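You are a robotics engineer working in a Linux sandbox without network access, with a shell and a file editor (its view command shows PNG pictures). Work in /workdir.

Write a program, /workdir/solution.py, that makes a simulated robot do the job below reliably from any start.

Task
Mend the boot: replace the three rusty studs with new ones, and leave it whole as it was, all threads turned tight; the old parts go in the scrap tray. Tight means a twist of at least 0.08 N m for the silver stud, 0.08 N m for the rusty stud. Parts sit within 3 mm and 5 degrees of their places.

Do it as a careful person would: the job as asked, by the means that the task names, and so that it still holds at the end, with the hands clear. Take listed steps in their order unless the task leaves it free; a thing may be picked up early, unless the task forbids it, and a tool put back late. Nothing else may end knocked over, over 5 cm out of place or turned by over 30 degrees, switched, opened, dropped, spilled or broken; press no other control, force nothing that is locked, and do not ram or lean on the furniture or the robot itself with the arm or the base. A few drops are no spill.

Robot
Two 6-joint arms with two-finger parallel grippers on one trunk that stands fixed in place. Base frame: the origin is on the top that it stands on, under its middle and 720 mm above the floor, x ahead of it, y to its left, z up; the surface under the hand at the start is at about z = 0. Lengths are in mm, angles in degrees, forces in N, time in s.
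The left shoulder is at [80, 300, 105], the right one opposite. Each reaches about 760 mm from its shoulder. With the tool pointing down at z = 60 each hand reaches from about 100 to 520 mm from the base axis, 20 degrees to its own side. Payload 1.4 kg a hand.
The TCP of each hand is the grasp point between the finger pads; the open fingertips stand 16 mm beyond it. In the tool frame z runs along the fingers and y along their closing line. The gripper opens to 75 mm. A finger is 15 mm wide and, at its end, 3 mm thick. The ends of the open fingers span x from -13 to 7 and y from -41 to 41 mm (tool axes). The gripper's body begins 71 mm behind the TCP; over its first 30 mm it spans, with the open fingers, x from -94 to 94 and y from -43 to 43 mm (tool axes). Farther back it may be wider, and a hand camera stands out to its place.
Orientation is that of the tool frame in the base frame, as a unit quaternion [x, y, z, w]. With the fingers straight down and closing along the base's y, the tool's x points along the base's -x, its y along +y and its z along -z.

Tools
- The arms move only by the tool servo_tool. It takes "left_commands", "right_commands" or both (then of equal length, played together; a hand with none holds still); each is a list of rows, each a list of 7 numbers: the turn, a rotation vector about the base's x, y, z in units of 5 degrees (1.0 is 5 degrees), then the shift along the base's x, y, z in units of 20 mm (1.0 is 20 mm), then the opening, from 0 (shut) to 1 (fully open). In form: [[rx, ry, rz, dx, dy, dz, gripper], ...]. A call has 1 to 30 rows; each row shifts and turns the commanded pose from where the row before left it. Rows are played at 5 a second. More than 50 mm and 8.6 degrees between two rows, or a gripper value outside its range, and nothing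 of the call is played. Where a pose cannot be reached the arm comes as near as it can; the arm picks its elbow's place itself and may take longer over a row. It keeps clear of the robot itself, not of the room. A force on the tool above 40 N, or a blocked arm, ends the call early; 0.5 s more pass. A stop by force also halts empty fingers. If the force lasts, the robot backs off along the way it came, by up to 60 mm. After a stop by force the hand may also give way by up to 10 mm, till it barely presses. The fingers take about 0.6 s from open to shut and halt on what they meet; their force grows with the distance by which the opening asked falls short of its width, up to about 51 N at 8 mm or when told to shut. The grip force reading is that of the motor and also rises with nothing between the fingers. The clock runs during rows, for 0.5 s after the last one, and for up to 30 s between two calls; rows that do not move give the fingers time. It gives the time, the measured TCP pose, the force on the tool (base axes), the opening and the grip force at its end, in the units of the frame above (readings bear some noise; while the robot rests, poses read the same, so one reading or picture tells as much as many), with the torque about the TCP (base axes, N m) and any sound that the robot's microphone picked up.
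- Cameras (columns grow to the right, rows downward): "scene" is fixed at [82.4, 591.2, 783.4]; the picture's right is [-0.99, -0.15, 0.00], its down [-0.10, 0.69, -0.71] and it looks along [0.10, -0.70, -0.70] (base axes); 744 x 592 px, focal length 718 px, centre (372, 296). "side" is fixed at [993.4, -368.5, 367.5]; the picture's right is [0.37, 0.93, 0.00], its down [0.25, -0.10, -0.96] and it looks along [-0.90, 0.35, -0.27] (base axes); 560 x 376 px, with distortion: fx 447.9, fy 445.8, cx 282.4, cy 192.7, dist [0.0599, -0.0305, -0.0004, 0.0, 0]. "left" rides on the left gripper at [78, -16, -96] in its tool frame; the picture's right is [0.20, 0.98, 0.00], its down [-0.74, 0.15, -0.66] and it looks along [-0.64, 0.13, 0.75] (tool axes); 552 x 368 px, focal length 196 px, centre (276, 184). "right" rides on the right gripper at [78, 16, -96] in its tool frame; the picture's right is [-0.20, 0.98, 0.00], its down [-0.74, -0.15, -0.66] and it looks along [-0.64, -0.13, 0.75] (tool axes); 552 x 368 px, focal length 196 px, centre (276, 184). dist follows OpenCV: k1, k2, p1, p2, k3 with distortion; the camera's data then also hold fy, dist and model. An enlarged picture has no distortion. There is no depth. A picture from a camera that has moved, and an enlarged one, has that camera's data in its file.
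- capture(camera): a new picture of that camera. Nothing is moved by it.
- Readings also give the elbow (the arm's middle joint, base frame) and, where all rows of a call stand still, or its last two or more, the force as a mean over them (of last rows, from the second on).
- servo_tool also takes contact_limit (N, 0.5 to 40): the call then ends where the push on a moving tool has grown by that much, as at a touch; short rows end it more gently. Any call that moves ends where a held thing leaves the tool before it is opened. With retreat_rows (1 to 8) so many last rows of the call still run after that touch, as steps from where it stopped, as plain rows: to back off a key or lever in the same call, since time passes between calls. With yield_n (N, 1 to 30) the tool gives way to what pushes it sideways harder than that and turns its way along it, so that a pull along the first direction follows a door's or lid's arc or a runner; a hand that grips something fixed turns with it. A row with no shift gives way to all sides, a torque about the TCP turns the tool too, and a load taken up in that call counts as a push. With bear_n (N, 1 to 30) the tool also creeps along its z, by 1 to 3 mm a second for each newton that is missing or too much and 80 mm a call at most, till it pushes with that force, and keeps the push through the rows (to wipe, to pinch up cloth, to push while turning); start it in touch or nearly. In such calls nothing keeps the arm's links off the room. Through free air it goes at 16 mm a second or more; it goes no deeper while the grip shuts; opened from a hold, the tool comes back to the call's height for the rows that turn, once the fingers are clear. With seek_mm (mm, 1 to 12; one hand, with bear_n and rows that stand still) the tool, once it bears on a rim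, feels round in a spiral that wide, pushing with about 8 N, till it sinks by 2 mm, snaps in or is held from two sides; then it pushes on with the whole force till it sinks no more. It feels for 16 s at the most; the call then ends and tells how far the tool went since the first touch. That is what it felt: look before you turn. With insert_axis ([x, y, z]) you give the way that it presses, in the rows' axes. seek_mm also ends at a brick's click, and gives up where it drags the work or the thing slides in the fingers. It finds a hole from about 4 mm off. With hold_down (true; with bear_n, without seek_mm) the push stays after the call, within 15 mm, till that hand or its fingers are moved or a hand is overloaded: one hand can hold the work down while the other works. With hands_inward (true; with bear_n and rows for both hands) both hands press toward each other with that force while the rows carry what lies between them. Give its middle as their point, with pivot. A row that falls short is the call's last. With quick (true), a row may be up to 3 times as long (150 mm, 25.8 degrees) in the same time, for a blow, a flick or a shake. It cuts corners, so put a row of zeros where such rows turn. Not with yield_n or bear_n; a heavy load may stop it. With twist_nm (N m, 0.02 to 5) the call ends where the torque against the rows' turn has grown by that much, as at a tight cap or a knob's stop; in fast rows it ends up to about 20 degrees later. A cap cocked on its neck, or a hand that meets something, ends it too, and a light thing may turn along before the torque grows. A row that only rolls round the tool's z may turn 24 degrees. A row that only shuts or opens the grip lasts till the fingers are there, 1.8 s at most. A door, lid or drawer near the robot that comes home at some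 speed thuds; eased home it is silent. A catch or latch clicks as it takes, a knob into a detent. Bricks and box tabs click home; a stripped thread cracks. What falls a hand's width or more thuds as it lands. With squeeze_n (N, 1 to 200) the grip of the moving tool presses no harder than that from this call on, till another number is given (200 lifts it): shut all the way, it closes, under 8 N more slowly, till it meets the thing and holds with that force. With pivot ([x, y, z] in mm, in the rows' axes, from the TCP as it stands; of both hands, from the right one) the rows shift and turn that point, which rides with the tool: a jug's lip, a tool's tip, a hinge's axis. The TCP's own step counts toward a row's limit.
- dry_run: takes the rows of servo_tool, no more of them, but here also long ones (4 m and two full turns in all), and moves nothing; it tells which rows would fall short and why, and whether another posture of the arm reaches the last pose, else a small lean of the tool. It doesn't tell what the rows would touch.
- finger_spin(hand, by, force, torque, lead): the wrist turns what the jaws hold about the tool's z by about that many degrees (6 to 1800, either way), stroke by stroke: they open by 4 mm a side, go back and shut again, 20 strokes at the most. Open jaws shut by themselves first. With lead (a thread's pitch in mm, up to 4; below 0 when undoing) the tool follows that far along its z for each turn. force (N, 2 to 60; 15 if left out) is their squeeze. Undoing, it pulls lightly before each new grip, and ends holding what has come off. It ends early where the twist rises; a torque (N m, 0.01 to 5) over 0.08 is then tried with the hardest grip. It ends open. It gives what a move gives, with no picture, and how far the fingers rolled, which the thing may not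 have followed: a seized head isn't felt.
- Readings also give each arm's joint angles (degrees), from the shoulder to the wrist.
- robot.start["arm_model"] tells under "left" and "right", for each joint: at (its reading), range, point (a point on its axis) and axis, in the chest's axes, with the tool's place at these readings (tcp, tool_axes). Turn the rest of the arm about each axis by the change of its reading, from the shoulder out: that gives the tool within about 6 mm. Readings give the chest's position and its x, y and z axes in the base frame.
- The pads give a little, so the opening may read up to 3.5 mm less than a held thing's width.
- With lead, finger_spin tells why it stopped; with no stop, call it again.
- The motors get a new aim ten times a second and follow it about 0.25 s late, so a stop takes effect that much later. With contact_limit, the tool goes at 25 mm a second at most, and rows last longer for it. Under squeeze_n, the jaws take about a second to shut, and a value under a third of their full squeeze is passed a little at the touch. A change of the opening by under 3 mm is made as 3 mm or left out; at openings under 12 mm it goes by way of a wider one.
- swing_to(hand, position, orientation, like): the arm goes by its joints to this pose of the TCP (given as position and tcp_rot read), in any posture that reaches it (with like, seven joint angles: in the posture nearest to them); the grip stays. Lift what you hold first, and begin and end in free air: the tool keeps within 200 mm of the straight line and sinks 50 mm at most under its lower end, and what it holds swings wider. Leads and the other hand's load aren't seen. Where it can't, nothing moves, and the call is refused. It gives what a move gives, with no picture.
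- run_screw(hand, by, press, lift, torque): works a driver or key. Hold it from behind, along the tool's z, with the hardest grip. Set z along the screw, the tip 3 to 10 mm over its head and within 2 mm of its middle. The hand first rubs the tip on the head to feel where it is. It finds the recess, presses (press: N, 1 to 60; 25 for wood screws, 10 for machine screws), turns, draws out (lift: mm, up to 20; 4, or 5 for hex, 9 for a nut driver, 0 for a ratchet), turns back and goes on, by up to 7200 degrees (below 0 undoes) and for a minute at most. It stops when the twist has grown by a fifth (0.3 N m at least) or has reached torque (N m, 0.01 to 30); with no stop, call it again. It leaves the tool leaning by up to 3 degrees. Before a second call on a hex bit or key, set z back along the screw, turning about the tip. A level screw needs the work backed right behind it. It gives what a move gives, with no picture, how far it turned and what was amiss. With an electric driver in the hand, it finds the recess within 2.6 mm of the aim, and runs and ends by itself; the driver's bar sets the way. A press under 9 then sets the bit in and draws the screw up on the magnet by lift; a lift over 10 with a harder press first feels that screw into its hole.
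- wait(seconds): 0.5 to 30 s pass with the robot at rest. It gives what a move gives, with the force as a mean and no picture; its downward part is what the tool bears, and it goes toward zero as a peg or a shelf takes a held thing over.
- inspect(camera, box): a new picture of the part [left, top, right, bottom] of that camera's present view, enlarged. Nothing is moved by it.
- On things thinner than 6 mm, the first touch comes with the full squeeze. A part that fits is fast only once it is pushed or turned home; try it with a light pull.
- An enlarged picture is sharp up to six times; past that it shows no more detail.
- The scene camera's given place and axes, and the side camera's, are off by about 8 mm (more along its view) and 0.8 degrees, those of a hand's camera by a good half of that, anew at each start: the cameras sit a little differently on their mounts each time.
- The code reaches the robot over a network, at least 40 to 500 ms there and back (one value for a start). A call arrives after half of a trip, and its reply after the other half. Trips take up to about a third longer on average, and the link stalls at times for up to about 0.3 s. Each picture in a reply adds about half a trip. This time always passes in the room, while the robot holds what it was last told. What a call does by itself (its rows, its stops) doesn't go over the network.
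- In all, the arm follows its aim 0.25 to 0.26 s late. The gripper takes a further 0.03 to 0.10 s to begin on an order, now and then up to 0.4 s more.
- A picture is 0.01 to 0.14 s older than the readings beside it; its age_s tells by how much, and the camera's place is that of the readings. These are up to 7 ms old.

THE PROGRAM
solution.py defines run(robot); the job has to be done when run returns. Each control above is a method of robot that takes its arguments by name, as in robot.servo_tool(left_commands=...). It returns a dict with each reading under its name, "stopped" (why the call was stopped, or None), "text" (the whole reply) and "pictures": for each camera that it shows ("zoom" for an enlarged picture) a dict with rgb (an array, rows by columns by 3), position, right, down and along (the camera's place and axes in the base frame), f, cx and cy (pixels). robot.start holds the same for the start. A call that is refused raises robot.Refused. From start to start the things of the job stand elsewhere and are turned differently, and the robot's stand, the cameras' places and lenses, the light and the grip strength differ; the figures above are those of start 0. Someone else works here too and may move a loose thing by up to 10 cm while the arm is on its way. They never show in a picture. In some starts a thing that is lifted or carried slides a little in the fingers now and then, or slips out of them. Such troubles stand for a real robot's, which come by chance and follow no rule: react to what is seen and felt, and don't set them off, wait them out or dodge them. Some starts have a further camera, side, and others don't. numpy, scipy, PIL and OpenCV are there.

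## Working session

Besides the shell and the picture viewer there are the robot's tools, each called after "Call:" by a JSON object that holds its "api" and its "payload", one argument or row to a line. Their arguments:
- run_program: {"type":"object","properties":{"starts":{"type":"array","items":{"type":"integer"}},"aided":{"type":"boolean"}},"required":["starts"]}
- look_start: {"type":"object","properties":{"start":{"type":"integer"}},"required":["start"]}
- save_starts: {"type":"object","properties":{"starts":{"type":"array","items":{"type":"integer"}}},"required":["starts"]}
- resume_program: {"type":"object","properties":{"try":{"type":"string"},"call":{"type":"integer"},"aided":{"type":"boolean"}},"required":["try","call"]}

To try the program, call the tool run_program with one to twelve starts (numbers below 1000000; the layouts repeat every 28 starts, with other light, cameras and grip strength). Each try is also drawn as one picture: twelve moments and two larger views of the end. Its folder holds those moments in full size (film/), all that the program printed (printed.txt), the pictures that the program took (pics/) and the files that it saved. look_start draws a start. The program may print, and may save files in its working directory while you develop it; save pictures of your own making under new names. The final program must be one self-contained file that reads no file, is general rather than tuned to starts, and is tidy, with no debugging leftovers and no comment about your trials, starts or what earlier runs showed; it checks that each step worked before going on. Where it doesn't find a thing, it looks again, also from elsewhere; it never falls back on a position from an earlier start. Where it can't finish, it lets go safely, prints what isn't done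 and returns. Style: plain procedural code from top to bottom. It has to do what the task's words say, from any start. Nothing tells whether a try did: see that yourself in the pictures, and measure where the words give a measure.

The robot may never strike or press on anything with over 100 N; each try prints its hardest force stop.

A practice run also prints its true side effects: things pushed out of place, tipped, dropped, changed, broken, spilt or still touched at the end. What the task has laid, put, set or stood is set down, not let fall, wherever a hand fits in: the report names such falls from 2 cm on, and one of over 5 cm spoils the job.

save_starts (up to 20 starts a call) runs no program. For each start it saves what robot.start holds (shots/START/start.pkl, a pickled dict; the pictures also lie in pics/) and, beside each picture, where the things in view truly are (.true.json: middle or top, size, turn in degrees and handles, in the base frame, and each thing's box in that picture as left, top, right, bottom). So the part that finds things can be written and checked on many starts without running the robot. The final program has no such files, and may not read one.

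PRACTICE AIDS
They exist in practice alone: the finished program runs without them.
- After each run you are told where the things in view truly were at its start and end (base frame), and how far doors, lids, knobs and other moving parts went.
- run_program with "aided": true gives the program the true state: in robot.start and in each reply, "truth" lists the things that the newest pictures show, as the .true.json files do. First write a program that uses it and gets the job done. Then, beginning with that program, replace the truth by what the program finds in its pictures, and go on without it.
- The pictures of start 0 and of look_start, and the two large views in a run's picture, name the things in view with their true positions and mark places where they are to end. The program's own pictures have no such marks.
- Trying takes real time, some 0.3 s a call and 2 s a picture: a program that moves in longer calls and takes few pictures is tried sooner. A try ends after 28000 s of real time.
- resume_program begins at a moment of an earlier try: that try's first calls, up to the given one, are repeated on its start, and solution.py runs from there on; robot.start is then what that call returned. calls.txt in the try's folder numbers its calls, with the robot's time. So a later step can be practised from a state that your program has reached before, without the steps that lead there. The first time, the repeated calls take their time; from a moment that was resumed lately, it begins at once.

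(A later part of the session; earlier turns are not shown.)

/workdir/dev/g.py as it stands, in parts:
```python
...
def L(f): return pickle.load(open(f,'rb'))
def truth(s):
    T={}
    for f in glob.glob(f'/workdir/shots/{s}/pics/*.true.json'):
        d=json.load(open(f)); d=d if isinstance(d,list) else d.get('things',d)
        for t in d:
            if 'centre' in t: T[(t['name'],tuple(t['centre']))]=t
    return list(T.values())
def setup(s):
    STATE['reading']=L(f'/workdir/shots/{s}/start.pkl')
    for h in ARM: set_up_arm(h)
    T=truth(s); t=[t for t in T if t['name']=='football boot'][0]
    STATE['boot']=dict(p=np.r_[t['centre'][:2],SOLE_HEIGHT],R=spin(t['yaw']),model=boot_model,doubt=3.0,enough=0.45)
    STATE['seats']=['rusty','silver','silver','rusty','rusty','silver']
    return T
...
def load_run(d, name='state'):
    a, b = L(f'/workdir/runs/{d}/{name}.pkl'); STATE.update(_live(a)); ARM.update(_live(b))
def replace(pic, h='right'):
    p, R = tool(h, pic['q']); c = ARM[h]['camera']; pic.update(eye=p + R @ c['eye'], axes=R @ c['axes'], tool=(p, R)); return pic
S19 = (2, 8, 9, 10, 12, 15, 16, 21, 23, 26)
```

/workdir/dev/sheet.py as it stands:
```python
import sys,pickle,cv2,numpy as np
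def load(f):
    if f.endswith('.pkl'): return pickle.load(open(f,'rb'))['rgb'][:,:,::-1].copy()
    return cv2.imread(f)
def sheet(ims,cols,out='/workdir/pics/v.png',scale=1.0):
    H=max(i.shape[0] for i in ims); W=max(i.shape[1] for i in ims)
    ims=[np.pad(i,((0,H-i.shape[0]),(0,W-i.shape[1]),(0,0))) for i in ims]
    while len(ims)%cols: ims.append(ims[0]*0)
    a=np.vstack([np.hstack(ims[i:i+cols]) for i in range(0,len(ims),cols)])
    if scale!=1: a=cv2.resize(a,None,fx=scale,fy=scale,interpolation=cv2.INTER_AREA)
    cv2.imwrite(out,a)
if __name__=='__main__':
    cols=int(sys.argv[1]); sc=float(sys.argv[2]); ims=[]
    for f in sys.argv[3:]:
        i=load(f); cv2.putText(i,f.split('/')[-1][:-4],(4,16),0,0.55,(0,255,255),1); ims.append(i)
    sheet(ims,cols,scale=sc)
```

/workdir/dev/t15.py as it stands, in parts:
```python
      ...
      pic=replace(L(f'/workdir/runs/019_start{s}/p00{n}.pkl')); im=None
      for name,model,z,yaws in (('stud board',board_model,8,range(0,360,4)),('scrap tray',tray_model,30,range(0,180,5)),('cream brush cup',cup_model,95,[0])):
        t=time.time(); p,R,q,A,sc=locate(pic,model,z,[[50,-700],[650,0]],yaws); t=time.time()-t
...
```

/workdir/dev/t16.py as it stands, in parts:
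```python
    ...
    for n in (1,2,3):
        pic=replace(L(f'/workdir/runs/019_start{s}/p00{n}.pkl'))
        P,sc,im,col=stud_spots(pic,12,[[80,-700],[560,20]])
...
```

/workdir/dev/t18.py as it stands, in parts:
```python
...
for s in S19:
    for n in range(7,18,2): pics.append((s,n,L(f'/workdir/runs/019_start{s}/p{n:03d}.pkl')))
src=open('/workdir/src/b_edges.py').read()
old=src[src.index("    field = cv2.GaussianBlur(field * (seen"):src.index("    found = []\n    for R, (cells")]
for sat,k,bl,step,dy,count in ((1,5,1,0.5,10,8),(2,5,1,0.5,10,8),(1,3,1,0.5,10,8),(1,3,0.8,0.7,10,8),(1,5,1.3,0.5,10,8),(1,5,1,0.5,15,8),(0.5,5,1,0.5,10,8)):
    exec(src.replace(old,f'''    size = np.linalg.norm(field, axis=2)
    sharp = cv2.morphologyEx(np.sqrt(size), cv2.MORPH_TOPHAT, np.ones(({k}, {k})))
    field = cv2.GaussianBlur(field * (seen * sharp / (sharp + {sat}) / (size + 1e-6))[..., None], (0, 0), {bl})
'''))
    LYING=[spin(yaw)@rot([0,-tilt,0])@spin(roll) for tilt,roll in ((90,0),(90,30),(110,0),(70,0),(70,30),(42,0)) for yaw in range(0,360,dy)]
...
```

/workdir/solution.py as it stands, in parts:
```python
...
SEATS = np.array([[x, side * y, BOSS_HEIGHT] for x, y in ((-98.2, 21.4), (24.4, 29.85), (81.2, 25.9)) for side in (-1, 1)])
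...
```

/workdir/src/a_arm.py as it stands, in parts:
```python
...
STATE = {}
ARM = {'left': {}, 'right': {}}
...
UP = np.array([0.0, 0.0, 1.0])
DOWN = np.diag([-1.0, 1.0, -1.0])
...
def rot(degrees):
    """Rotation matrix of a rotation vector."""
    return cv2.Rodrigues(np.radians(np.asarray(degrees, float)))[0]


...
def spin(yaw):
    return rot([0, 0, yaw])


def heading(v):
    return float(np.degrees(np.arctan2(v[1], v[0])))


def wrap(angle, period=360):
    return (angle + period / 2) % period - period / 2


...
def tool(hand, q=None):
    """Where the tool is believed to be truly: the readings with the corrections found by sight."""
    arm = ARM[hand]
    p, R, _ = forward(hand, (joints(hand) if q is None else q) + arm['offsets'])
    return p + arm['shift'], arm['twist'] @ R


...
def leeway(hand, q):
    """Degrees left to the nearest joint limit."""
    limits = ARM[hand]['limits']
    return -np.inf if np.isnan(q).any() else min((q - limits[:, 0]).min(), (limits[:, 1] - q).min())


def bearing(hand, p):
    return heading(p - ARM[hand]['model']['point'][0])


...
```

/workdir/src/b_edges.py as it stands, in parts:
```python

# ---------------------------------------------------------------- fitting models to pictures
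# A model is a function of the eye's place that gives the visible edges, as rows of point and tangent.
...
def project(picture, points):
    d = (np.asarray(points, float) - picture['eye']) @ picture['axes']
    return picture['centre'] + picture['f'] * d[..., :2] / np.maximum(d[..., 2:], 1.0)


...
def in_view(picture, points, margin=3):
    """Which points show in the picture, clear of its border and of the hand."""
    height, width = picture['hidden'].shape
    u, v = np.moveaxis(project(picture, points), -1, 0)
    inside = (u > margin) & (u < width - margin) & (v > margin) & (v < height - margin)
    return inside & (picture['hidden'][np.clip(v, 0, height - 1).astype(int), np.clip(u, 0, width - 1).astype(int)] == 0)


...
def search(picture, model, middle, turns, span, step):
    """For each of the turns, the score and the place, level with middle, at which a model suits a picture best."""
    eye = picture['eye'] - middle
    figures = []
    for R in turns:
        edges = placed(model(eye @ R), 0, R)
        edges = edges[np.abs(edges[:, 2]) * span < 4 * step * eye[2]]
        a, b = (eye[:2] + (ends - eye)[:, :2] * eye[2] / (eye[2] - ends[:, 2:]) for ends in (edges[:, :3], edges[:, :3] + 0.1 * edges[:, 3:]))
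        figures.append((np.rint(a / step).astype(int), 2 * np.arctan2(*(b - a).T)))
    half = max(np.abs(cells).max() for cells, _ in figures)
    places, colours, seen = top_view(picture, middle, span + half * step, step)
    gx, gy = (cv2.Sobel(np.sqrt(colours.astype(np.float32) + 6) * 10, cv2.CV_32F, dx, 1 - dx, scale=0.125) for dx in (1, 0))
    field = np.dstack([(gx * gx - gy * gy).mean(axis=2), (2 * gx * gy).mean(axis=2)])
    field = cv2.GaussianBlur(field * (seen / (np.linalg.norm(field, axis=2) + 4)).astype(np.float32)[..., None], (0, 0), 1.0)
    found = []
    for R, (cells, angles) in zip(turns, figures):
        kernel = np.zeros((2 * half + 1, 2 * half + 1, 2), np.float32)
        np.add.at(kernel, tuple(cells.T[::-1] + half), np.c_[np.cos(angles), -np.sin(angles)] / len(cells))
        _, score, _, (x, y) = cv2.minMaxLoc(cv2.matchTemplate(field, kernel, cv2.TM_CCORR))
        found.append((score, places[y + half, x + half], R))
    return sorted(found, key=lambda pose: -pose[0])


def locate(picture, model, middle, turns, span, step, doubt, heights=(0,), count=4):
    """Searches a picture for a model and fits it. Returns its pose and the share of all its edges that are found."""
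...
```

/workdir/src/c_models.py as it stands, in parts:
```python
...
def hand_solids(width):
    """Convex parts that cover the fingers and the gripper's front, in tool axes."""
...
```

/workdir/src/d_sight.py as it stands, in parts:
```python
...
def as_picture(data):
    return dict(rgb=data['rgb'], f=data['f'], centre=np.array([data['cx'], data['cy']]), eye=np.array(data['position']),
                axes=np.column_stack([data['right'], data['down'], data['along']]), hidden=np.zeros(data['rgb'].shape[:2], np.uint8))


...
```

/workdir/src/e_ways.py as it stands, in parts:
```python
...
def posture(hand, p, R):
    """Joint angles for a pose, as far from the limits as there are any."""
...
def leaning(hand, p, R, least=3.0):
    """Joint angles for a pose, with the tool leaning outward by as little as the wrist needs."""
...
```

```bash
cd /workdir && python3 - <<'EOF'
src=open('src/b_edges.py').read()
old=src[src.index("    field = cv2.GaussianBlur(field * (seen"):src.index("    found = []\n    for R, (cells")]
src=src.replace(old,'''    size = np.linalg.norm(field, axis=2)
    sharp = cv2.morphologyEx(np.sqrt(size), cv2.MORPH_TOPHAT, np.ones((5, 5)))
    field = cv2.GaussianBlur(field * (seen * sharp / (sharp + 1.5) / (size + 1e-6))[..., None], (0, 0), 1.0)
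''')
open('src/b_edges.py','w').write(src)
EOF
cat > dev/t13.py <<'EOF'
from g import *
turns=lambda n,step:[spin(a) for a in range(0,n,step)]
for s in range(28):
    T=setup(s); tb=dict(STATE['boot']); out=[]
    pic=as_picture(STATE['reading']['pictures']['scene']); STATE['seats']=['silver']*6
    for name,model,c,tn,span in (('football boot',boot_model,[230,20,107],turns(360,4),220),('stud board',board_model,[330,-300,8],turns(360,4),220),('scrap tray',tray_model,[330,-300,30],turns(180,5),250)):
        t=time.time(); p,R,q=locate(pic,model,np.array(c,float),tn,span,2.5,(20,20,2,1,1,10))
        b=([t for t in T if t['name']==name]+[dict(centre=[0,0],yaw=0)])[0]
        out.append(f"{name[-5:]} q{q:.2f} {(p[:2]-b['centre'][:2]).round()} {wrap(heading(R[:,0])-b['yaw']):.0f} t{time.time()-t:.1f}")
    print(s,*out,sep=' | ')
for s in S19:
    T=setup(s); load_run(f'019_start{s}'); out=[]
    for n in (1,2):
      pic=replace(L(f'/workdir/runs/019_start{s}/p00{n}.pkl')); im=None
      for name,model,z,tn in (('stud board',board_model,8,turns(360,4)),('scrap tray',tray_model,30,turns(180,5)),('cream brush cup',cup_model,95,[np.eye(3)])):
        p,R,q=locate(pic,model,np.array([330,-350,z],float),tn,250,2.5,(30,30,10,2,2,10),heights=(-14,0,14),count=2)
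        b=([t for t in T if t['name']==name]+[dict(centre=[310,-470],yaw=0)])[0]
        out.append(f"{name[:5]} q{q:.2f} {(p-np.r_[b['centre'][:2],z]).round()} {wrap(heading(R[:,0])-b['yaw']):.0f}")
    print(s,*out,sep=' | ')
EOF
cd dev && python3 t13.py
```

```text
0 |  boot q0.79 [3. 1.] 0 t0.7 | board q0.70 [ 2. -5.] 0 t0.5 |  tray q0.70 [ 2. -4.] -179 t0.2
1 |  boot q0.69 [22.  3.] 0 t0.7 | board q0.64 [24.  3.] 1 t0.5 |  tray q0.55 [27.  6.] 1 t0.2
2 |  boot q0.77 [9. 4.] -1 t0.7 | board q0.53 [7. 6.] 0 t0.5 |  tray q0.65 [8. 7.] 1 t0.2
3 |  boot q0.74 [-3.  8.] -1 t0.7 | board q0.72 [-8. 10.] -1 t0.5 |  tray q0.71 [-5. 10.] 179 t0.2
4 |  boot q0.76 [-9. -8.] -1 t0.7 | board q0.61 [-13. -10.] 0 t0.5 |  tray q0.66 [-17.   5.] 0 t0.2
5 |  boot q0.72 [  6. -14.] 1 t0.7 | board q0.61 [  7. -22.] 0 t0.5 |  tray q0.61 [ 12. -17.] 0 t0.2
6 |  boot q0.73 [-10.  -7.] 0 t0.7 | board q0.68 [-8. -9.] -0 t0.5 |  tray q0.69 [ -7. -12.] 180 t0.2
7 |  boot q0.74 [-8.  3.] 1 t0.7 | board q0.75 [-11.   5.] 0 t0.5 |  tray q0.64 [-10.   8.] -180 t0.2
8 |  boot q0.77 [-7.  4.] -1 t0.7 | board q0.69 [-16.  -0.] -2 t0.5 |  tray q0.63 [-15.  -5.] 178 t0.2
9 |  boot q0.78 [-0. 10.] -1 t0.8 | board q0.71 [-9.  8.] -1 t0.5 |  tray q0.63 [-8.  3.] 178 t0.2
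10 |  boot q0.72 [ 7. -6.] 0 t0.7 | board q0.61 [  4. -12.] 0 t0.5 |  tray q0.76 [ 11. -16.] 180 t0.2
11 |  boot q0.71 [-6. 15.] -1 t0.7 | board q0.59 [-11.  14.] 0 t0.5 |  tray q0.64 [-9. 13.] -1 t0.2
12 |  boot q0.77 [-16.  -1.] 1 t0.7 | board q0.57 [-11.   2.] 1 t0.5 |  tray q0.66 [-10.   3.] -179 t0.2
13 |  boot q0.82 [ 2. 21.] 1 t0.7 | board q0.81 [-3. 20.] -0 t0.6 |  tray q0.66 [ 1. 19.] 180 t0.2
14 |  boot q0.74 [ 25. -20.] 0 t0.8 | board q0.34 [  69. -150.] -179 t0.5 |  tray q0.56 [ 32. -35.] -0 t0.2
15 |  boot q0.76 [0. 6.] 0 t0.7 | board q0.53 [0. 8.] -0 t0.5 |  tray q0.64 [2. 7.] -179 t0.2
16 |  boot q0.85 [11. -3.] 0 t0.7 | board q0.51 [15. -2.] 0 t0.5 |  tray q0.54 [17. -3.] 180 t0.2
17 |  boot q0.74 [  7. -26.] -0 t0.7 | board q0.68 [  7. -43.] -0 t0.5 |  tray q0.77 [ 13. -48.] 180 t0.2
18 |  boot q0.71 [-6. -9.] -0 t0.7 | board q0.66 [ -7. -15.] -0 t0.5 |  tray q0.73 [ -4. -15.] 0 t0.2
19 |  boot q0.79 [ -9. -31.] 1 t0.7 | board q0.75 [ -7. -19.] 1 t0.5 |  tray q0.79 [ -9. -24.] -179 t0.2
20 |  boot q0.76 [7. 1.] 1 t0.7 | board q0.68 [2. 9.] 1 t0.5 |  tray q0.64 [-2. 13.] -179 t0.2
21 |  boot q0.74 [  4. -22.] -0 t0.8 | board q0.66 [  7. -35.] 0 t0.6 |  tray q0.74 [  9. -36.] 1 t0.2
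22 |  boot q0.81 [-16. -11.] -0 t0.7 | board q0.50 [-16.  -8.] -0 t0.5 |  tray q0.58 [-12. -32.] -179 t0.2
23 |  boot q0.76 [-7. -3.] 1 t0.7 | board q0.67 [-10.  -3.] -0 t0.5 |  tray q0.70 [-7. -8.] -180 t0.2
24 |  boot q0.72 [1. 6.] -0 t0.7 | board q0.77 [1. 4.] 0 t0.5 |  tray q0.73 [5. 1.] -179 t0.2
25 |  boot q0.72 [  8. -27.] -0 t0.7 | board q0.73 [ 343. -479.] -90 t0.5 |  tray q0.64 [  9. -24.] -179 t0.2
26 |  boot q0.73 [16. 34.] 1 t0.7 | board q0.65 [ 344. -436.] -90 t0.5 |  tray q0.78 [23. 23.] 180 t0.2
27 |  boot q0.71 [-16.  -9.] -1 t0.7 | board q0.68 [-19. -14.] -0 t0.5 |  tray q0.66 [-19. -17.] -179 t0.2
2 | stud  q0.51 [-16. -18.  -8.] 0 | scrap q0.51 [ -60. -348.   -9.] 115 | cream q0.60 [-20.  -7.  11.] 90 | stud  q0.62 [ -8. -12.  -3.] 1 | scrap q0.70 [ -7. -15. -10.] 1 | cream q0.66 [-11.   1.  13.] 90
8 | stud  q0.34 [225. -35.   4.] 179 | scrap q0.61 [ 15.  13. -13.] -180 | cream q0.74 [ 5. 11. -1.] 90 | stud  q0.68 [ 2.  6. -3.] 1 | scrap q0.70 [  7.   7. -11.] -180 | cream q0.80 [ 4.  6. -3.] 90
9 | stud  q0.45 [  3. -21.  12.] 179 | scrap q0.67 [ -7. -16. -18.] 179 | cream q0.73 [-18.  -7.   7.] 90 | stud  q0.72 [ -8. -11. -10.] -1 | scrap q0.74 [  3. -12. -12.] -180 | cream q0.86 [-10.  -6.   4.] 90
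10 | stud  q0.39 [ 43. -30.  -7.] 179 | scrap q0.67 [ -7. -24. -15.] 179 | cream q0.77 [-64. -19.   2.] -0 | stud  q0.73 [ -6. -16.  -5.] -1 | scrap q0.80 [-11. -23.   4.] 180 | cream q0.84 [-59. -11.   4.] -0
12 | stud  q0.67 [ -8. -15.  -9.] -0 | scrap q0.75 [ -4. -16. -10.] 180 | cream q0.57 [ -7. -14.   2.] 90 | stud  q0.56 [  5.  -4. -15.] -0 | scrap q0.74 [ 2. -9. -7.] 180 | cream q0.74 [-5. -4.  5.] 90
15 | stud  q0.29 [215.  -1. -12.] -179 | scrap q0.58 [ -34. -127.   -0.] 14 | cream q0.78 [-8. -3. -1.] 0 | stud  q0.56 [-3. -4. -5.] 1 | scrap q0.77 [  2.  -2. -13.] -179 | cream q0.84 [-2. -2.  1.] 0
16 | stud  q0.62 [-10.  -3.  -5.] 1 | scrap q0.80 [ -1.  -0. -15.] -180 | cream q0.54 [  -2. -101.   -0.] 0 | stud  q0.56 [-1. -1. -6.] 2 | scrap q0.79 [-5. -3. -6.] -178 | cream q0.76 [  2. -98.   1.] 0
21 | stud  q0.42 [206.   2. -27.] -8 | scrap q0.59 [-4.  4. -4.] 3 | cream q0.67 [ 1.  4. -1.] 90 | stud  q0.69 [ 1.  1. -5.] 2 | scrap q0.67 [ 4.  2. -9.] 1 | cream q0.77 [ 4.  4. -1.] 90
23 | stud  q0.33 [206.  -1.   2.] 179 | scrap q0.70 [ -8. -19. -10.] 180 | cream q0.61 [-21.  -7.  15.] 90 | stud  q0.69 [ -6. -12.  -1.] 0 | scrap q0.68 [ -1. -12.  -9.] -180 | cream q0.80 [-7. -8.  5.] 90
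26 | stud  q0.56 [28. 17. -0.] -88 | scrap q0.71 [ 4.  0. -7.] -178 | cream q0.38 [129.  79.  -2.] 0 | stud  q0.58 [ 36.   9. -14.] -89 | scrap q0.66 [11. -2. -6.] -178 | cream q0.52 [185.  96. -17.] 0
```

```bash
cd /workdir
cat > dev/t20.py <<'EOF'
from g import *
setup(0); load_run('019_start9'); h='right'; c=ARM[h]['camera']; ARM[h].update(offsets=np.zeros(6),shift=np.zeros(3),twist=np.eye(3))
for r in (100,130,160,200,250,300,350):
    print(r,[(z,round(leeway(h,posture(h,np.array([60+r,-300,z]),DOWN)))) for z in (150,175,200,225,250)])
def cover(az,r,z,roll=0,width=75):
    q=leaning(h,np.array([60,-300,z])+spin(az)@[r,0,0],spin(az+roll)@DOWN); p,R=tool(h,q)
    pic=dict(f=c['f'],centre=c['centre'],eye=p+R@c['eye'],axes=R@c['axes'],hidden=np.zeros((368,552),np.uint8))
    for solid in hand_solids(width): cv2.fillConvexPoly(pic['hidden'], cv2.convexHull(np.round(project(pic, solid@R.T+p)).astype(np.int32)), 1)
    pic['hidden']=cv2.dilate(pic['hidden'],np.ones((13,13)))
    x,y=np.meshgrid(np.arange(0,700,2.),np.arange(-800,400,2.)); P=np.dstack([x,y,0*x+10])
    return in_view(pic,P,12)&(np.linalg.norm(P-pic['eye'],axis=2)<430)
ims=[]
for views in ([(0,140,200)],[(0,140,200,0,0)],[(0,140,200),(55,140,200),(-55,140,200)],[(0,140,200),(55,140,200),(-55,140,200),(25,290,180),(-25,290,180)],[(0,150,200),(45,230,190),(-45,230,190),(0,290,180)]):
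    n=sum(cover(*v).astype(int) for v in views); im=np.dstack([np.clip(n*70+60*(n>0),0,255)]*3).astype(np.uint8)
    for s in range(28):
        for t in truth(s):
            if t['name']=='silver stud' and t['centre'][2]<50: cv2.circle(im,(int(t['centre'][0]/2),int((t['centre'][1]+800)/2)),2,(0,0,255),-1)
    ims.append(im)
sheet(ims,5)
for s in range(28):
    setup(s); out=[]
    for k in (0,3,4):
        o=[]
        for h in ('left','right'):
            p=STATE['boot']['p']+STATE['boot']['R']@SEATS[k]; az=bearing(h,p)
            o.append(round(min(leeway(h,posture(h,p+UP*z,spin(az+d)@DOWN)) for d in range(-105,106,15) for z in (17,30))))
        out.append(o)
    print(s,out,end='  ' if s%3<2 else '\n')
EOF
cd dev && python3 t20.py
```

```text
100 [(150, 0), (175, -5), (200, -10), (225, -16), (250, -21)]
130 [(150, 3), (175, -3), (200, -8), (225, -13), (250, -19)]
160 [(150, 5), (175, -1), (200, -6), (225, -12), (250, -18)]
200 [(150, 7), (175, 1), (200, -5), (225, -11), (250, -17)]
250 [(150, 7), (175, 1), (200, -5), (225, -12), (250, -19)]
300 [(150, 5), (175, -2), (200, -8), (225, -16), (250, -25)]Traceback (most recent call last):
  File "/workdir/dev/t20.py", line 4, in <module>
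    print(r,[(z,round(leeway(h,posture(h,np.array([60+r,-300,z]),DOWN)))) for z in (150,175,200,225,250)])
                ~~~~~^^^^^^^^^^^^^^^^^^^^^^^^^^^^^^^^^^^^^^^^^^^^^^^^^^^
OverflowError: cannot convert float infinity to integer
```

View /workdir/pics/v.png

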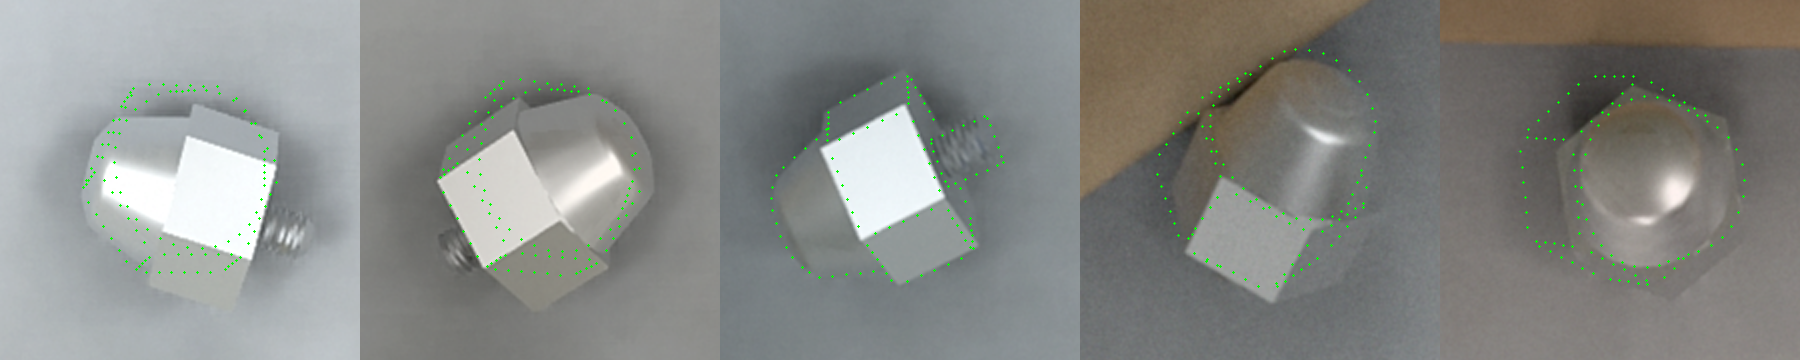

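```bash
cd /workdir && sed -i 's/return -np.inf if np.isnan/return -180.0 if np.isnan/' src/a_arm.py && cd dev && sed -i 's/,140,200/,140,175/g; s/(0,150,200)/(0,130,175)/; s/230,190/200,175/g; s/290,180/290,175/g' t20.py && python3 t20.py | tail -11
```

```text
350 [(150, -1), (175, -8), (200, -16), (225, -180), (250, -180)]
0 [[6, -18], [3, 5], [-4, 8]]  1 [[8, -7], [-3, 7], [-9, 6]]  2 [[6, -180], [4, -1], [2, 6]]
3 [[4, -180], [5, -3], [2, 6]]  4 [[6, -180], [4, -1], [-5, 7]]  5 [[2, -180], [7, -1], [2, 7]]
6 [[6, -180], [3, -4], [1, 6]]  7 [[4, -180], [6, -3], [-1, 6]]  8 [[8, -6], [1, -8], [-180, 3]]
9 [[6, -180], [3, -5], [-2, 6]]  10 [[6, -180], [4, -1], [-4, 7]]  11 [[0, -180], [7, -11], [6, 4]]
12 [[7, -180], [-180, -13], [-180, 4]]  13 [[7, -9], [1, 5], [-10, 7]]  14 [[6, -180], [4, 3], [1, 8]]
15 [[4, -180], [5, -1], [-1, 7]]  16 [[6, -180], [2, 3], [-5, 8]]  17 [[8, -2], [-1, 7], [-180, 5]]
18 [[3, -180], [6, 3], [2, 8]]  19 [[6, -180], [3, 6], [-2, 7]]  20 [[6, -180], [3, -1], [0, 7]]
21 [[3, -180], [6, 1], [2, 7]]  22 [[7, -180], [1, 0], [-3, 7]]  23 [[6, -16], [4, 1], [-5, 8]]
24 [[8, -4], [-5, 7], [-180, 6]]  25 [[7, 0], [-14, 8], [-180, 4]]  26 [[8, 1], [-11, 7], [-180, 5]]
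27 [[5, -180], [5, 4], [-2, 8]]  
```

View /workdir/pics/v.png

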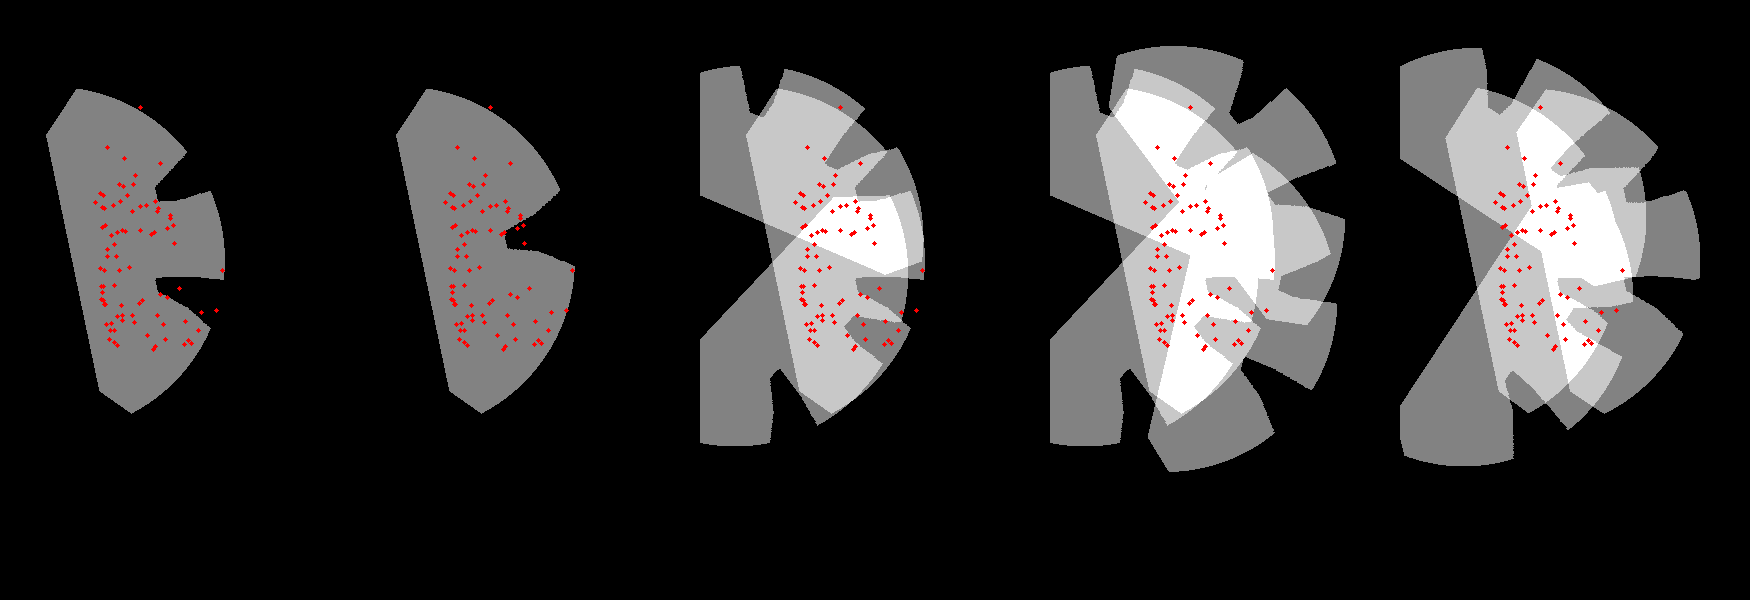

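```bash
cd /workdir && cat > dev/t21.py <<'EOF'
from g import *
def span(h,p,lam,m):
    az=bearing(h,p); D=np.arange(-130,131,10); ok=[]
    for d in D:
        R=spin(az+d)@rot([0,-lam,0])@DOWN
        ok.append(min(leeway(h,posture(h,p+UP*z-R@[0,0,13],R)) for z in (5,16))>m)
    best=n=0
    for o in ok: n=n+1 if o else 0; best=max(best,n)
    return max(0,(best-1)*10)
for s in range(28):
    setup(s); out=[]
    for k in (0,3,4):
        p=STATE['boot']['p']+STATE['boot']['R']@SEATS[k]
        out.append(' '.join(h[0]+str([span(h,p,lam,4) for lam in (0,5,10,20)]).replace(' ','') for h in ('left','right') if (h,k) not in (('right',0),('left',4))))
    print(s,*out,sep=' | ')
EOF
cd dev && python3 t21.py
```

```text
0 | l[240,220,200,160] | l[80,220,200,180] r[240,220,200,180] | r[240,240,200,180]
1 | l[240,230,220,180] | l[20,140,160,160] r[240,220,220,180] | r[240,220,200,180]
2 | l[240,220,180,160] | l[240,220,200,180] r[30,180,160,160] | r[240,220,220,180]
3 | l[220,190,180,160] | l[240,220,200,180] r[20,120,160,160] | r[240,220,220,180]
4 | l[240,220,200,160] | l[240,220,200,180] r[30,180,160,160] | r[240,220,220,180]
5 | l[160,160,160,140] | l[240,220,220,180] r[30,180,160,160] | r[240,220,220,180]
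6 | l[240,220,200,180] | l[80,220,200,180] r[10,80,140,160] | r[240,220,200,180]
7 | l[220,200,180,160] | l[240,220,200,180] r[20,140,160,160] | r[240,220,220,180]
8 | l[240,240,210,180] | l[60,220,180,160] r[0,0,120,140] | r[90,220,200,180]
9 | l[240,220,200,160] | l[70,220,200,180] r[10,0,140,160] | r[240,220,200,180]
10 | l[240,220,200,160] | l[100,220,200,180] r[30,180,160,160] | r[240,220,220,180]
11 | l[100,140,140,120] | l[240,220,220,180] r[0,0,120,140] | r[240,220,200,180]
12 | l[240,220,220,180] | l[0,0,80,140] r[0,0,100,140] | r[240,220,200,180]
13 | l[240,240,200,180] | l[50,220,180,160] r[240,220,200,180] | r[240,240,200,180]
14 | l[240,220,200,160] | l[100,220,200,180] r[90,220,200,180] | r[240,220,220,180]
15 | l[220,200,180,160] | l[240,220,200,180] r[40,190,180,160] | r[240,220,220,180]
16 | l[240,220,200,170] | l[70,220,180,180] r[70,220,200,180] | r[240,220,220,180]
17 | l[240,240,200,180] | l[30,180,160,160] r[240,220,220,180] | r[240,200,180,160]
18 | l[180,180,160,140] | l[240,220,200,180] r[80,220,200,180] | r[240,220,220,180]
19 | l[240,220,180,160] | l[80,220,200,180] r[240,220,200,180] | r[240,240,200,180]
20 | l[240,220,200,180] | l[70,220,200,180] r[30,180,180,160] | r[240,220,220,180]
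21 | l[180,170,160,140] | l[240,220,220,180] r[50,220,180,160] | r[240,220,220,180]
22 | l[240,240,200,180] | l[50,220,180,160] r[40,200,180,160] | r[240,220,220,180]
23 | l[240,220,200,160] | l[110,220,200,180] r[50,220,180,160] | r[240,220,220,180]
24 | l[240,220,220,180] | l[10,60,140,160] r[240,220,220,180] | r[240,220,200,160]
25 | l[240,220,220,180] | l[0,0,100,140] r[240,220,220,180] | r[220,180,180,160]
26 | l[240,220,220,180] | l[0,0,120,140] r[240,220,220,180] | r[240,200,180,160]
27 | l[220,200,180,160] | l[240,220,200,180] r[240,220,200,180] | r[240,220,220,180]
```

```bash
cd /workdir && ls runs | tail -22 | tr '\n' ' '; tail -62 runs/018_start0/log.txt | cut -c1-190; cat runs/018_start0/printed.txt | head; tail -5 runs/018_start0/calls.txt | cut -c1-250
```

```text
010_start0 011_start0 012_start0 013_start0 013_start1 014_start0 015_start0 015_start1 015_start2 016_start0 017_start0 018_start0 019_start10 019_start12 019_start15 019_start16 019_start2 019_start21 019_start23 019_start26 019_start8 019_start9   sight 0.78 jump [ 0.02 -0.26 -0.03] off [-0.87  0.31  0.69  0.69  2.02  0.49] [2.05 0.41 0.28] [-0.48 -0.5   0.16] boot [145.75  11.1 ]
shut [129.6 -71.3 134.1] yaw 135 z [0. 0.] F [-0.1, 2.5, 1.6] Tz 0.0 w 16.1 22.7 
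4 rolled 179 [130.7 -74.6 134.1] yaw -44 z [-0.01  0.  ] F [1.1, 2.8, -0.8] Tz 0.08 w 16.1 22.2 
shut [130.1 -72.  134.4] yaw 136 z [-0.  0.] F [-0.8, 2.1, 3.7] Tz 0.01 w 16.1 22.4 
5 rolled 180 [130.1 -74.  134.2] yaw -44 z [-0.01  0.01] F [2.4, 1.7, 2.9] Tz 0.08 w 16.1 23.2 
shut [130.2 -71.5 133.3] yaw 136 z [-0.    0.01] F [-2.0, 0.3, 1.4] Tz -0.02 w 16.1 23.0 
6 rolled 180 [130.9 -74.3 133.5] yaw -43 z [-0.02  0.  ] F [2.2, 2.8, 1.6] Tz 0.07 w 16.1 22.3 
shut [131.  -73.4 132.8] yaw 137 z [-0. -0.] F [0.3, 2.6, 0.8] Tz -0.01 w 16.3 23.7 
7 rolled 180 [128.6 -72.9 132.4] yaw -43 z [-0.02  0.01] F [1.2, 1.5, 1.9] Tz 0.08 w 16.3 23.9 
  sight 0.77 jump [-0.07  0.33 -0.03] off [-0.87  0.31  0.69  0.69  2.02  0.48] [1.96 0.73 0.25] [-0.39 -0.51  0.16] boot [145.83  10.67]
shut [129.8 -72.3 132.4] yaw 137 z [-0.01  0.  ] F [0.1, 0.9, -0.2] Tz 0.0 w 16.3 23.7 
8 rolled 180 [130.2 -73.9 132.3] yaw -43 z [-0.02  0.01] F [2.0, 2.3, 1.3] Tz 0.08 w 16.3 23.0 
shut [130.3 -72.9 131.6] yaw 138 z [-0.  0.] F [0.6, 1.0, 0.7] Tz 0.0 w 16.3 23.4 
9 rolled 180 [129.1 -72.7 131.4] yaw -42 z [-0.02  0.01] F [0.7, 2.6, 0.4] Tz 0.02 w 16.3 23.0 
shut [130.7 -72.9 131.5] yaw 137 z [0.01 0.  ] F [0.0, -0.6, 0.4] Tz 0.0 w 16.3 22.9 
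10 rolled 173 [129.  -72.7 131. ] yaw -35 z [-0.02  0.01] F [-1.1, -1.4, -0.4] Tz -0.07 w 16.3 22.9 stopped in row 26 (right hand): the torque grew by the amount asked; the commanded pose is
3
right_finger_force: 22.9
right_joint angles: [62.5, -10.6, 0.0, 112.2, 76.4, 86.2, 96.1]
right_elbow: [46.9, -325.0, 365.1]
right joints allow a turn about the tool's z of: [20.0, -230.0]
chest position: [0.1, -0.1, 105.0]
chest axes: [[1.0, 0.0, 0.0], [0.0, 1.0, 0.0], [0.0, 0.0, 1.0]]
stopped in row 26 (right hand): the torque grew by the amount asked; the commanded pose is now the measured one
('rusty stud', [131.0, -73.0, 120.0], -34.0, 0, [108.0, 133.0])
wait [129.  -72.7 131. ] yaw -35 z [-0.02  0.01] F [-0.1, -0.8, -0.8] Tz 0.02 w 16.3 22.3 
cw 0 -35.6 [129.3 -72.7 131.2] yaw -36 z [-0.02  0.01] F [1.3, 1.2, 1.5] Tz 0.11 w 16.3 23.3 
cw 1 -36.9 [129.2 -72.6 131.2] yaw -37 z [-0.01  0.01] F [1.1, 1.6, 0.0] Tz 0.16 w 16.3 22.6 
cw 2 -38.6 [129.2 -72.5 131.1] yaw -39 z [-0.02  0.01] F [0.9, 1.6, 1.6] Tz 0.25 w 16.3 23.7 
cw 3 -40.2 [129.1 -72.3 131.2] yaw -40 z [-0.01  0.01] F [1.9, 2.4, 1.4] Tz 0.39 w 16.5 24.1 
cw 4 -41.8 [129.1 -72.3 131.2] yaw -42 z [-0.01  0.02] F [1.2, 2.4, 1.4] Tz 0.34 w 16.5 24.9 
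cw 5 -44.1 [128.7 -71.8 131.2] yaw -44 z [-0.01  0.02] F [1.0, 1.6, 1.2] Tz 0.31 w 16.9 26.1 
cw 6 -46.2 [128.5 -71.6 131.2] yaw -46 z [-0.    0.02] F [2.7, 2.3, 1.2] Tz 0.34 w 17.2 27.6 
cw 7 -47.9 [129.3 -71.8 131.2] yaw -48 z [-0.    0.02] F [0.5, -0.1, 0.0] Tz 0.34 w 17.4 28.7 
cw 8 -50.3 [129.  -71.5 131.2] yaw -50 z [-0.    0.02] F [0.5, 0.7, 2.2] Tz 0.18 w 17.6 25.6 
cw 9 -52.5 [128.9 -71.7 131.3] yaw -52 z [-0.    0.02] F [1.2, 1.8, 3.0] Tz 0.23 w 17.8 26.8 
cw 10 -53.0 [129.4 -71.9 131.5] yaw -53 z [-0.    0.02] F [1.7, 1.9, 1.8] Tz 0.26 w 17.8 27.4 
cw 11 -53.0 [129.7 -72.  131.5] yaw -53 z [-0.    0.02] F [0.9, 2.1, 1.7] Tz 0.2 w 17.8 27.2 
cw 12 -53.5 [129.9 -72.2 131.2] yaw -54 z [-0.    0.02] F [-0.4, 2.8, 1.4] Tz 0.25 w 17.8 27.7 
cw 13 -53.8 [129.8 -72.2 131.2] yaw -54 z [-0.    0.02] F [0.5, 2.5, 0.5] Tz 0.22 w 17.8 27.4 
('rusty stud', [131.0, -73.0, 120.0], -36.0, 0, [108.0, 133.0])
ccw 0 -53.3 [130.1 -72.5 131.1] yaw -53 z [-0.01  0.03] F [-0.2, 2.3, 0.9] Tz 0.1 w 17.8 27.2 
ccw 1 -51.7 [130.1 -72.6 131.1] yaw -52 z [-0.01  0.03] F [-1.9, 0.9, -0.6] Tz 0.01 w 17.8 27.2 
ccw 2 -50.0 [130.2 -72.9 130.9] yaw -50 z [-0.01  0.03] F [-2.4, -1.3, -3.0] Tz 0.01 w 17.6 26.3 
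ccw 3 -47.8 [130.5 -73.1 130.8] yaw -48 z [-0.02  0.03] F [-1.4, 0.0, -2.0] Tz 0.05 w 17.4 25.1 
ccw 4 -45.7 [130.8 -73.4 131.3] yaw -46 z [-0.02  0.03] F [-0.9, 0.7, 0.2] Tz 0.07 w 17.2 23.9 
ccw 5 -44.0 [130.7 -73.3 131.2] yaw -44 z [-0.02  0.03] F [-1.3, -0.1, -0.9] Tz 0.02 w 16.9 22.8 
ccw 6 -42.0 [130.9 -73.6 131.2] yaw -42 z [-0.02  0.03] F [-1.9, 0.1, -1.3] Tz 0.05 w 16.7 21.5 
ccw 7 -39.7 [130.7 -73.6 131.2] yaw -40 z [-0.02  0.02] F [-0.7, -0.1, -0.7] Tz 0.15 w 16.5 23.8 
ccw 8 -38.1 [130.7 -73.5 131.2] yaw -38 z [-0.03  0.02] F [-1.2, 1.3, -2.8] Tz -0.04 w 16.3 24.1 
ccw 9 -36.6 [131.  -73.8 131.1] yaw -37 z [-0.03  0.02] F [-2.7, -0.1, -2.3] Tz -0.18 w 16.3 23.6 
ccw 10 -35.0 [130.6 -73.5 131. ] yaw -35 z [-0.03  0.02] F [-3.1, -0.5, -2.5] Tz -0.16 w 16.3 23.5 
ccw 11 -33.5 [130.8 -73.7 130.8] yaw -33 z [-0.03  0.02] F [-2.1, -0.3, -2.7] Tz -0.12 w 16.3 23.7 
ccw 12 -31.1 [130.8 -73.8 130.8] yaw -31 z [-0.03  0.02] F [-1.2, 0.6, -1.6] Tz -0.16 w 16.3 23.7 
ccw 13 -29.1 [130.6 -73.9 130.8] yaw -29 z [-0.04  0.01] F [-2.3, -1.0, -0.9] Tz -0.15 w 16.3 23.9 
ccw 14 -27.2 [130.8 -73.9 130.8] yaw -27 z [-0.04  0.01] F [-2.1, -1.7, -3.1] Tz -0.15 w 16.3 23.9 
ccw 15 -25.1 [130.5 -73.9 130.9] yaw -25 z [-0.04  0.01] F [-1.3, -1.0, -3.8] Tz -0.15 w 16.3 24.0 
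ccw 16 -23.1 [129.9 -74.1 130.8] yaw -23 z [-0.04  0.01] F [-1.1, -1.6, -1.6] Tz -0.13 w 16.3 23.7 
ccw 17 -21.0 [129.8 -74.1 130.9] yaw -21 z [-0.04  0.01] F [-0.1, -0.6, -2.6] Tz -0.14 w 16.3 23.9 
ccw 18 -19.2 [130.2 -74.2 130.9] yaw -19 z [-0.05  0.01] F [-1.9, -0.8, -1.7] Tz -0.13 w 16.3 23.6 
ccw 19 -16.9 [130.3 -74.2 131. ] yaw -17 z [-0.05  0.  ] F [-0.1, 0.3, -1.4] Tz -0.1 w 16.3 23.7 
('rusty stud', [131.0, -73.0, 120.0], -18.0, 0, [108.0, 133.0])
233 397.4 s servo_tool
234 398.4 s servo_tool
235 399.4 s servo_tool
236 400.4 s servo_tool
237 400.4 s capture
```

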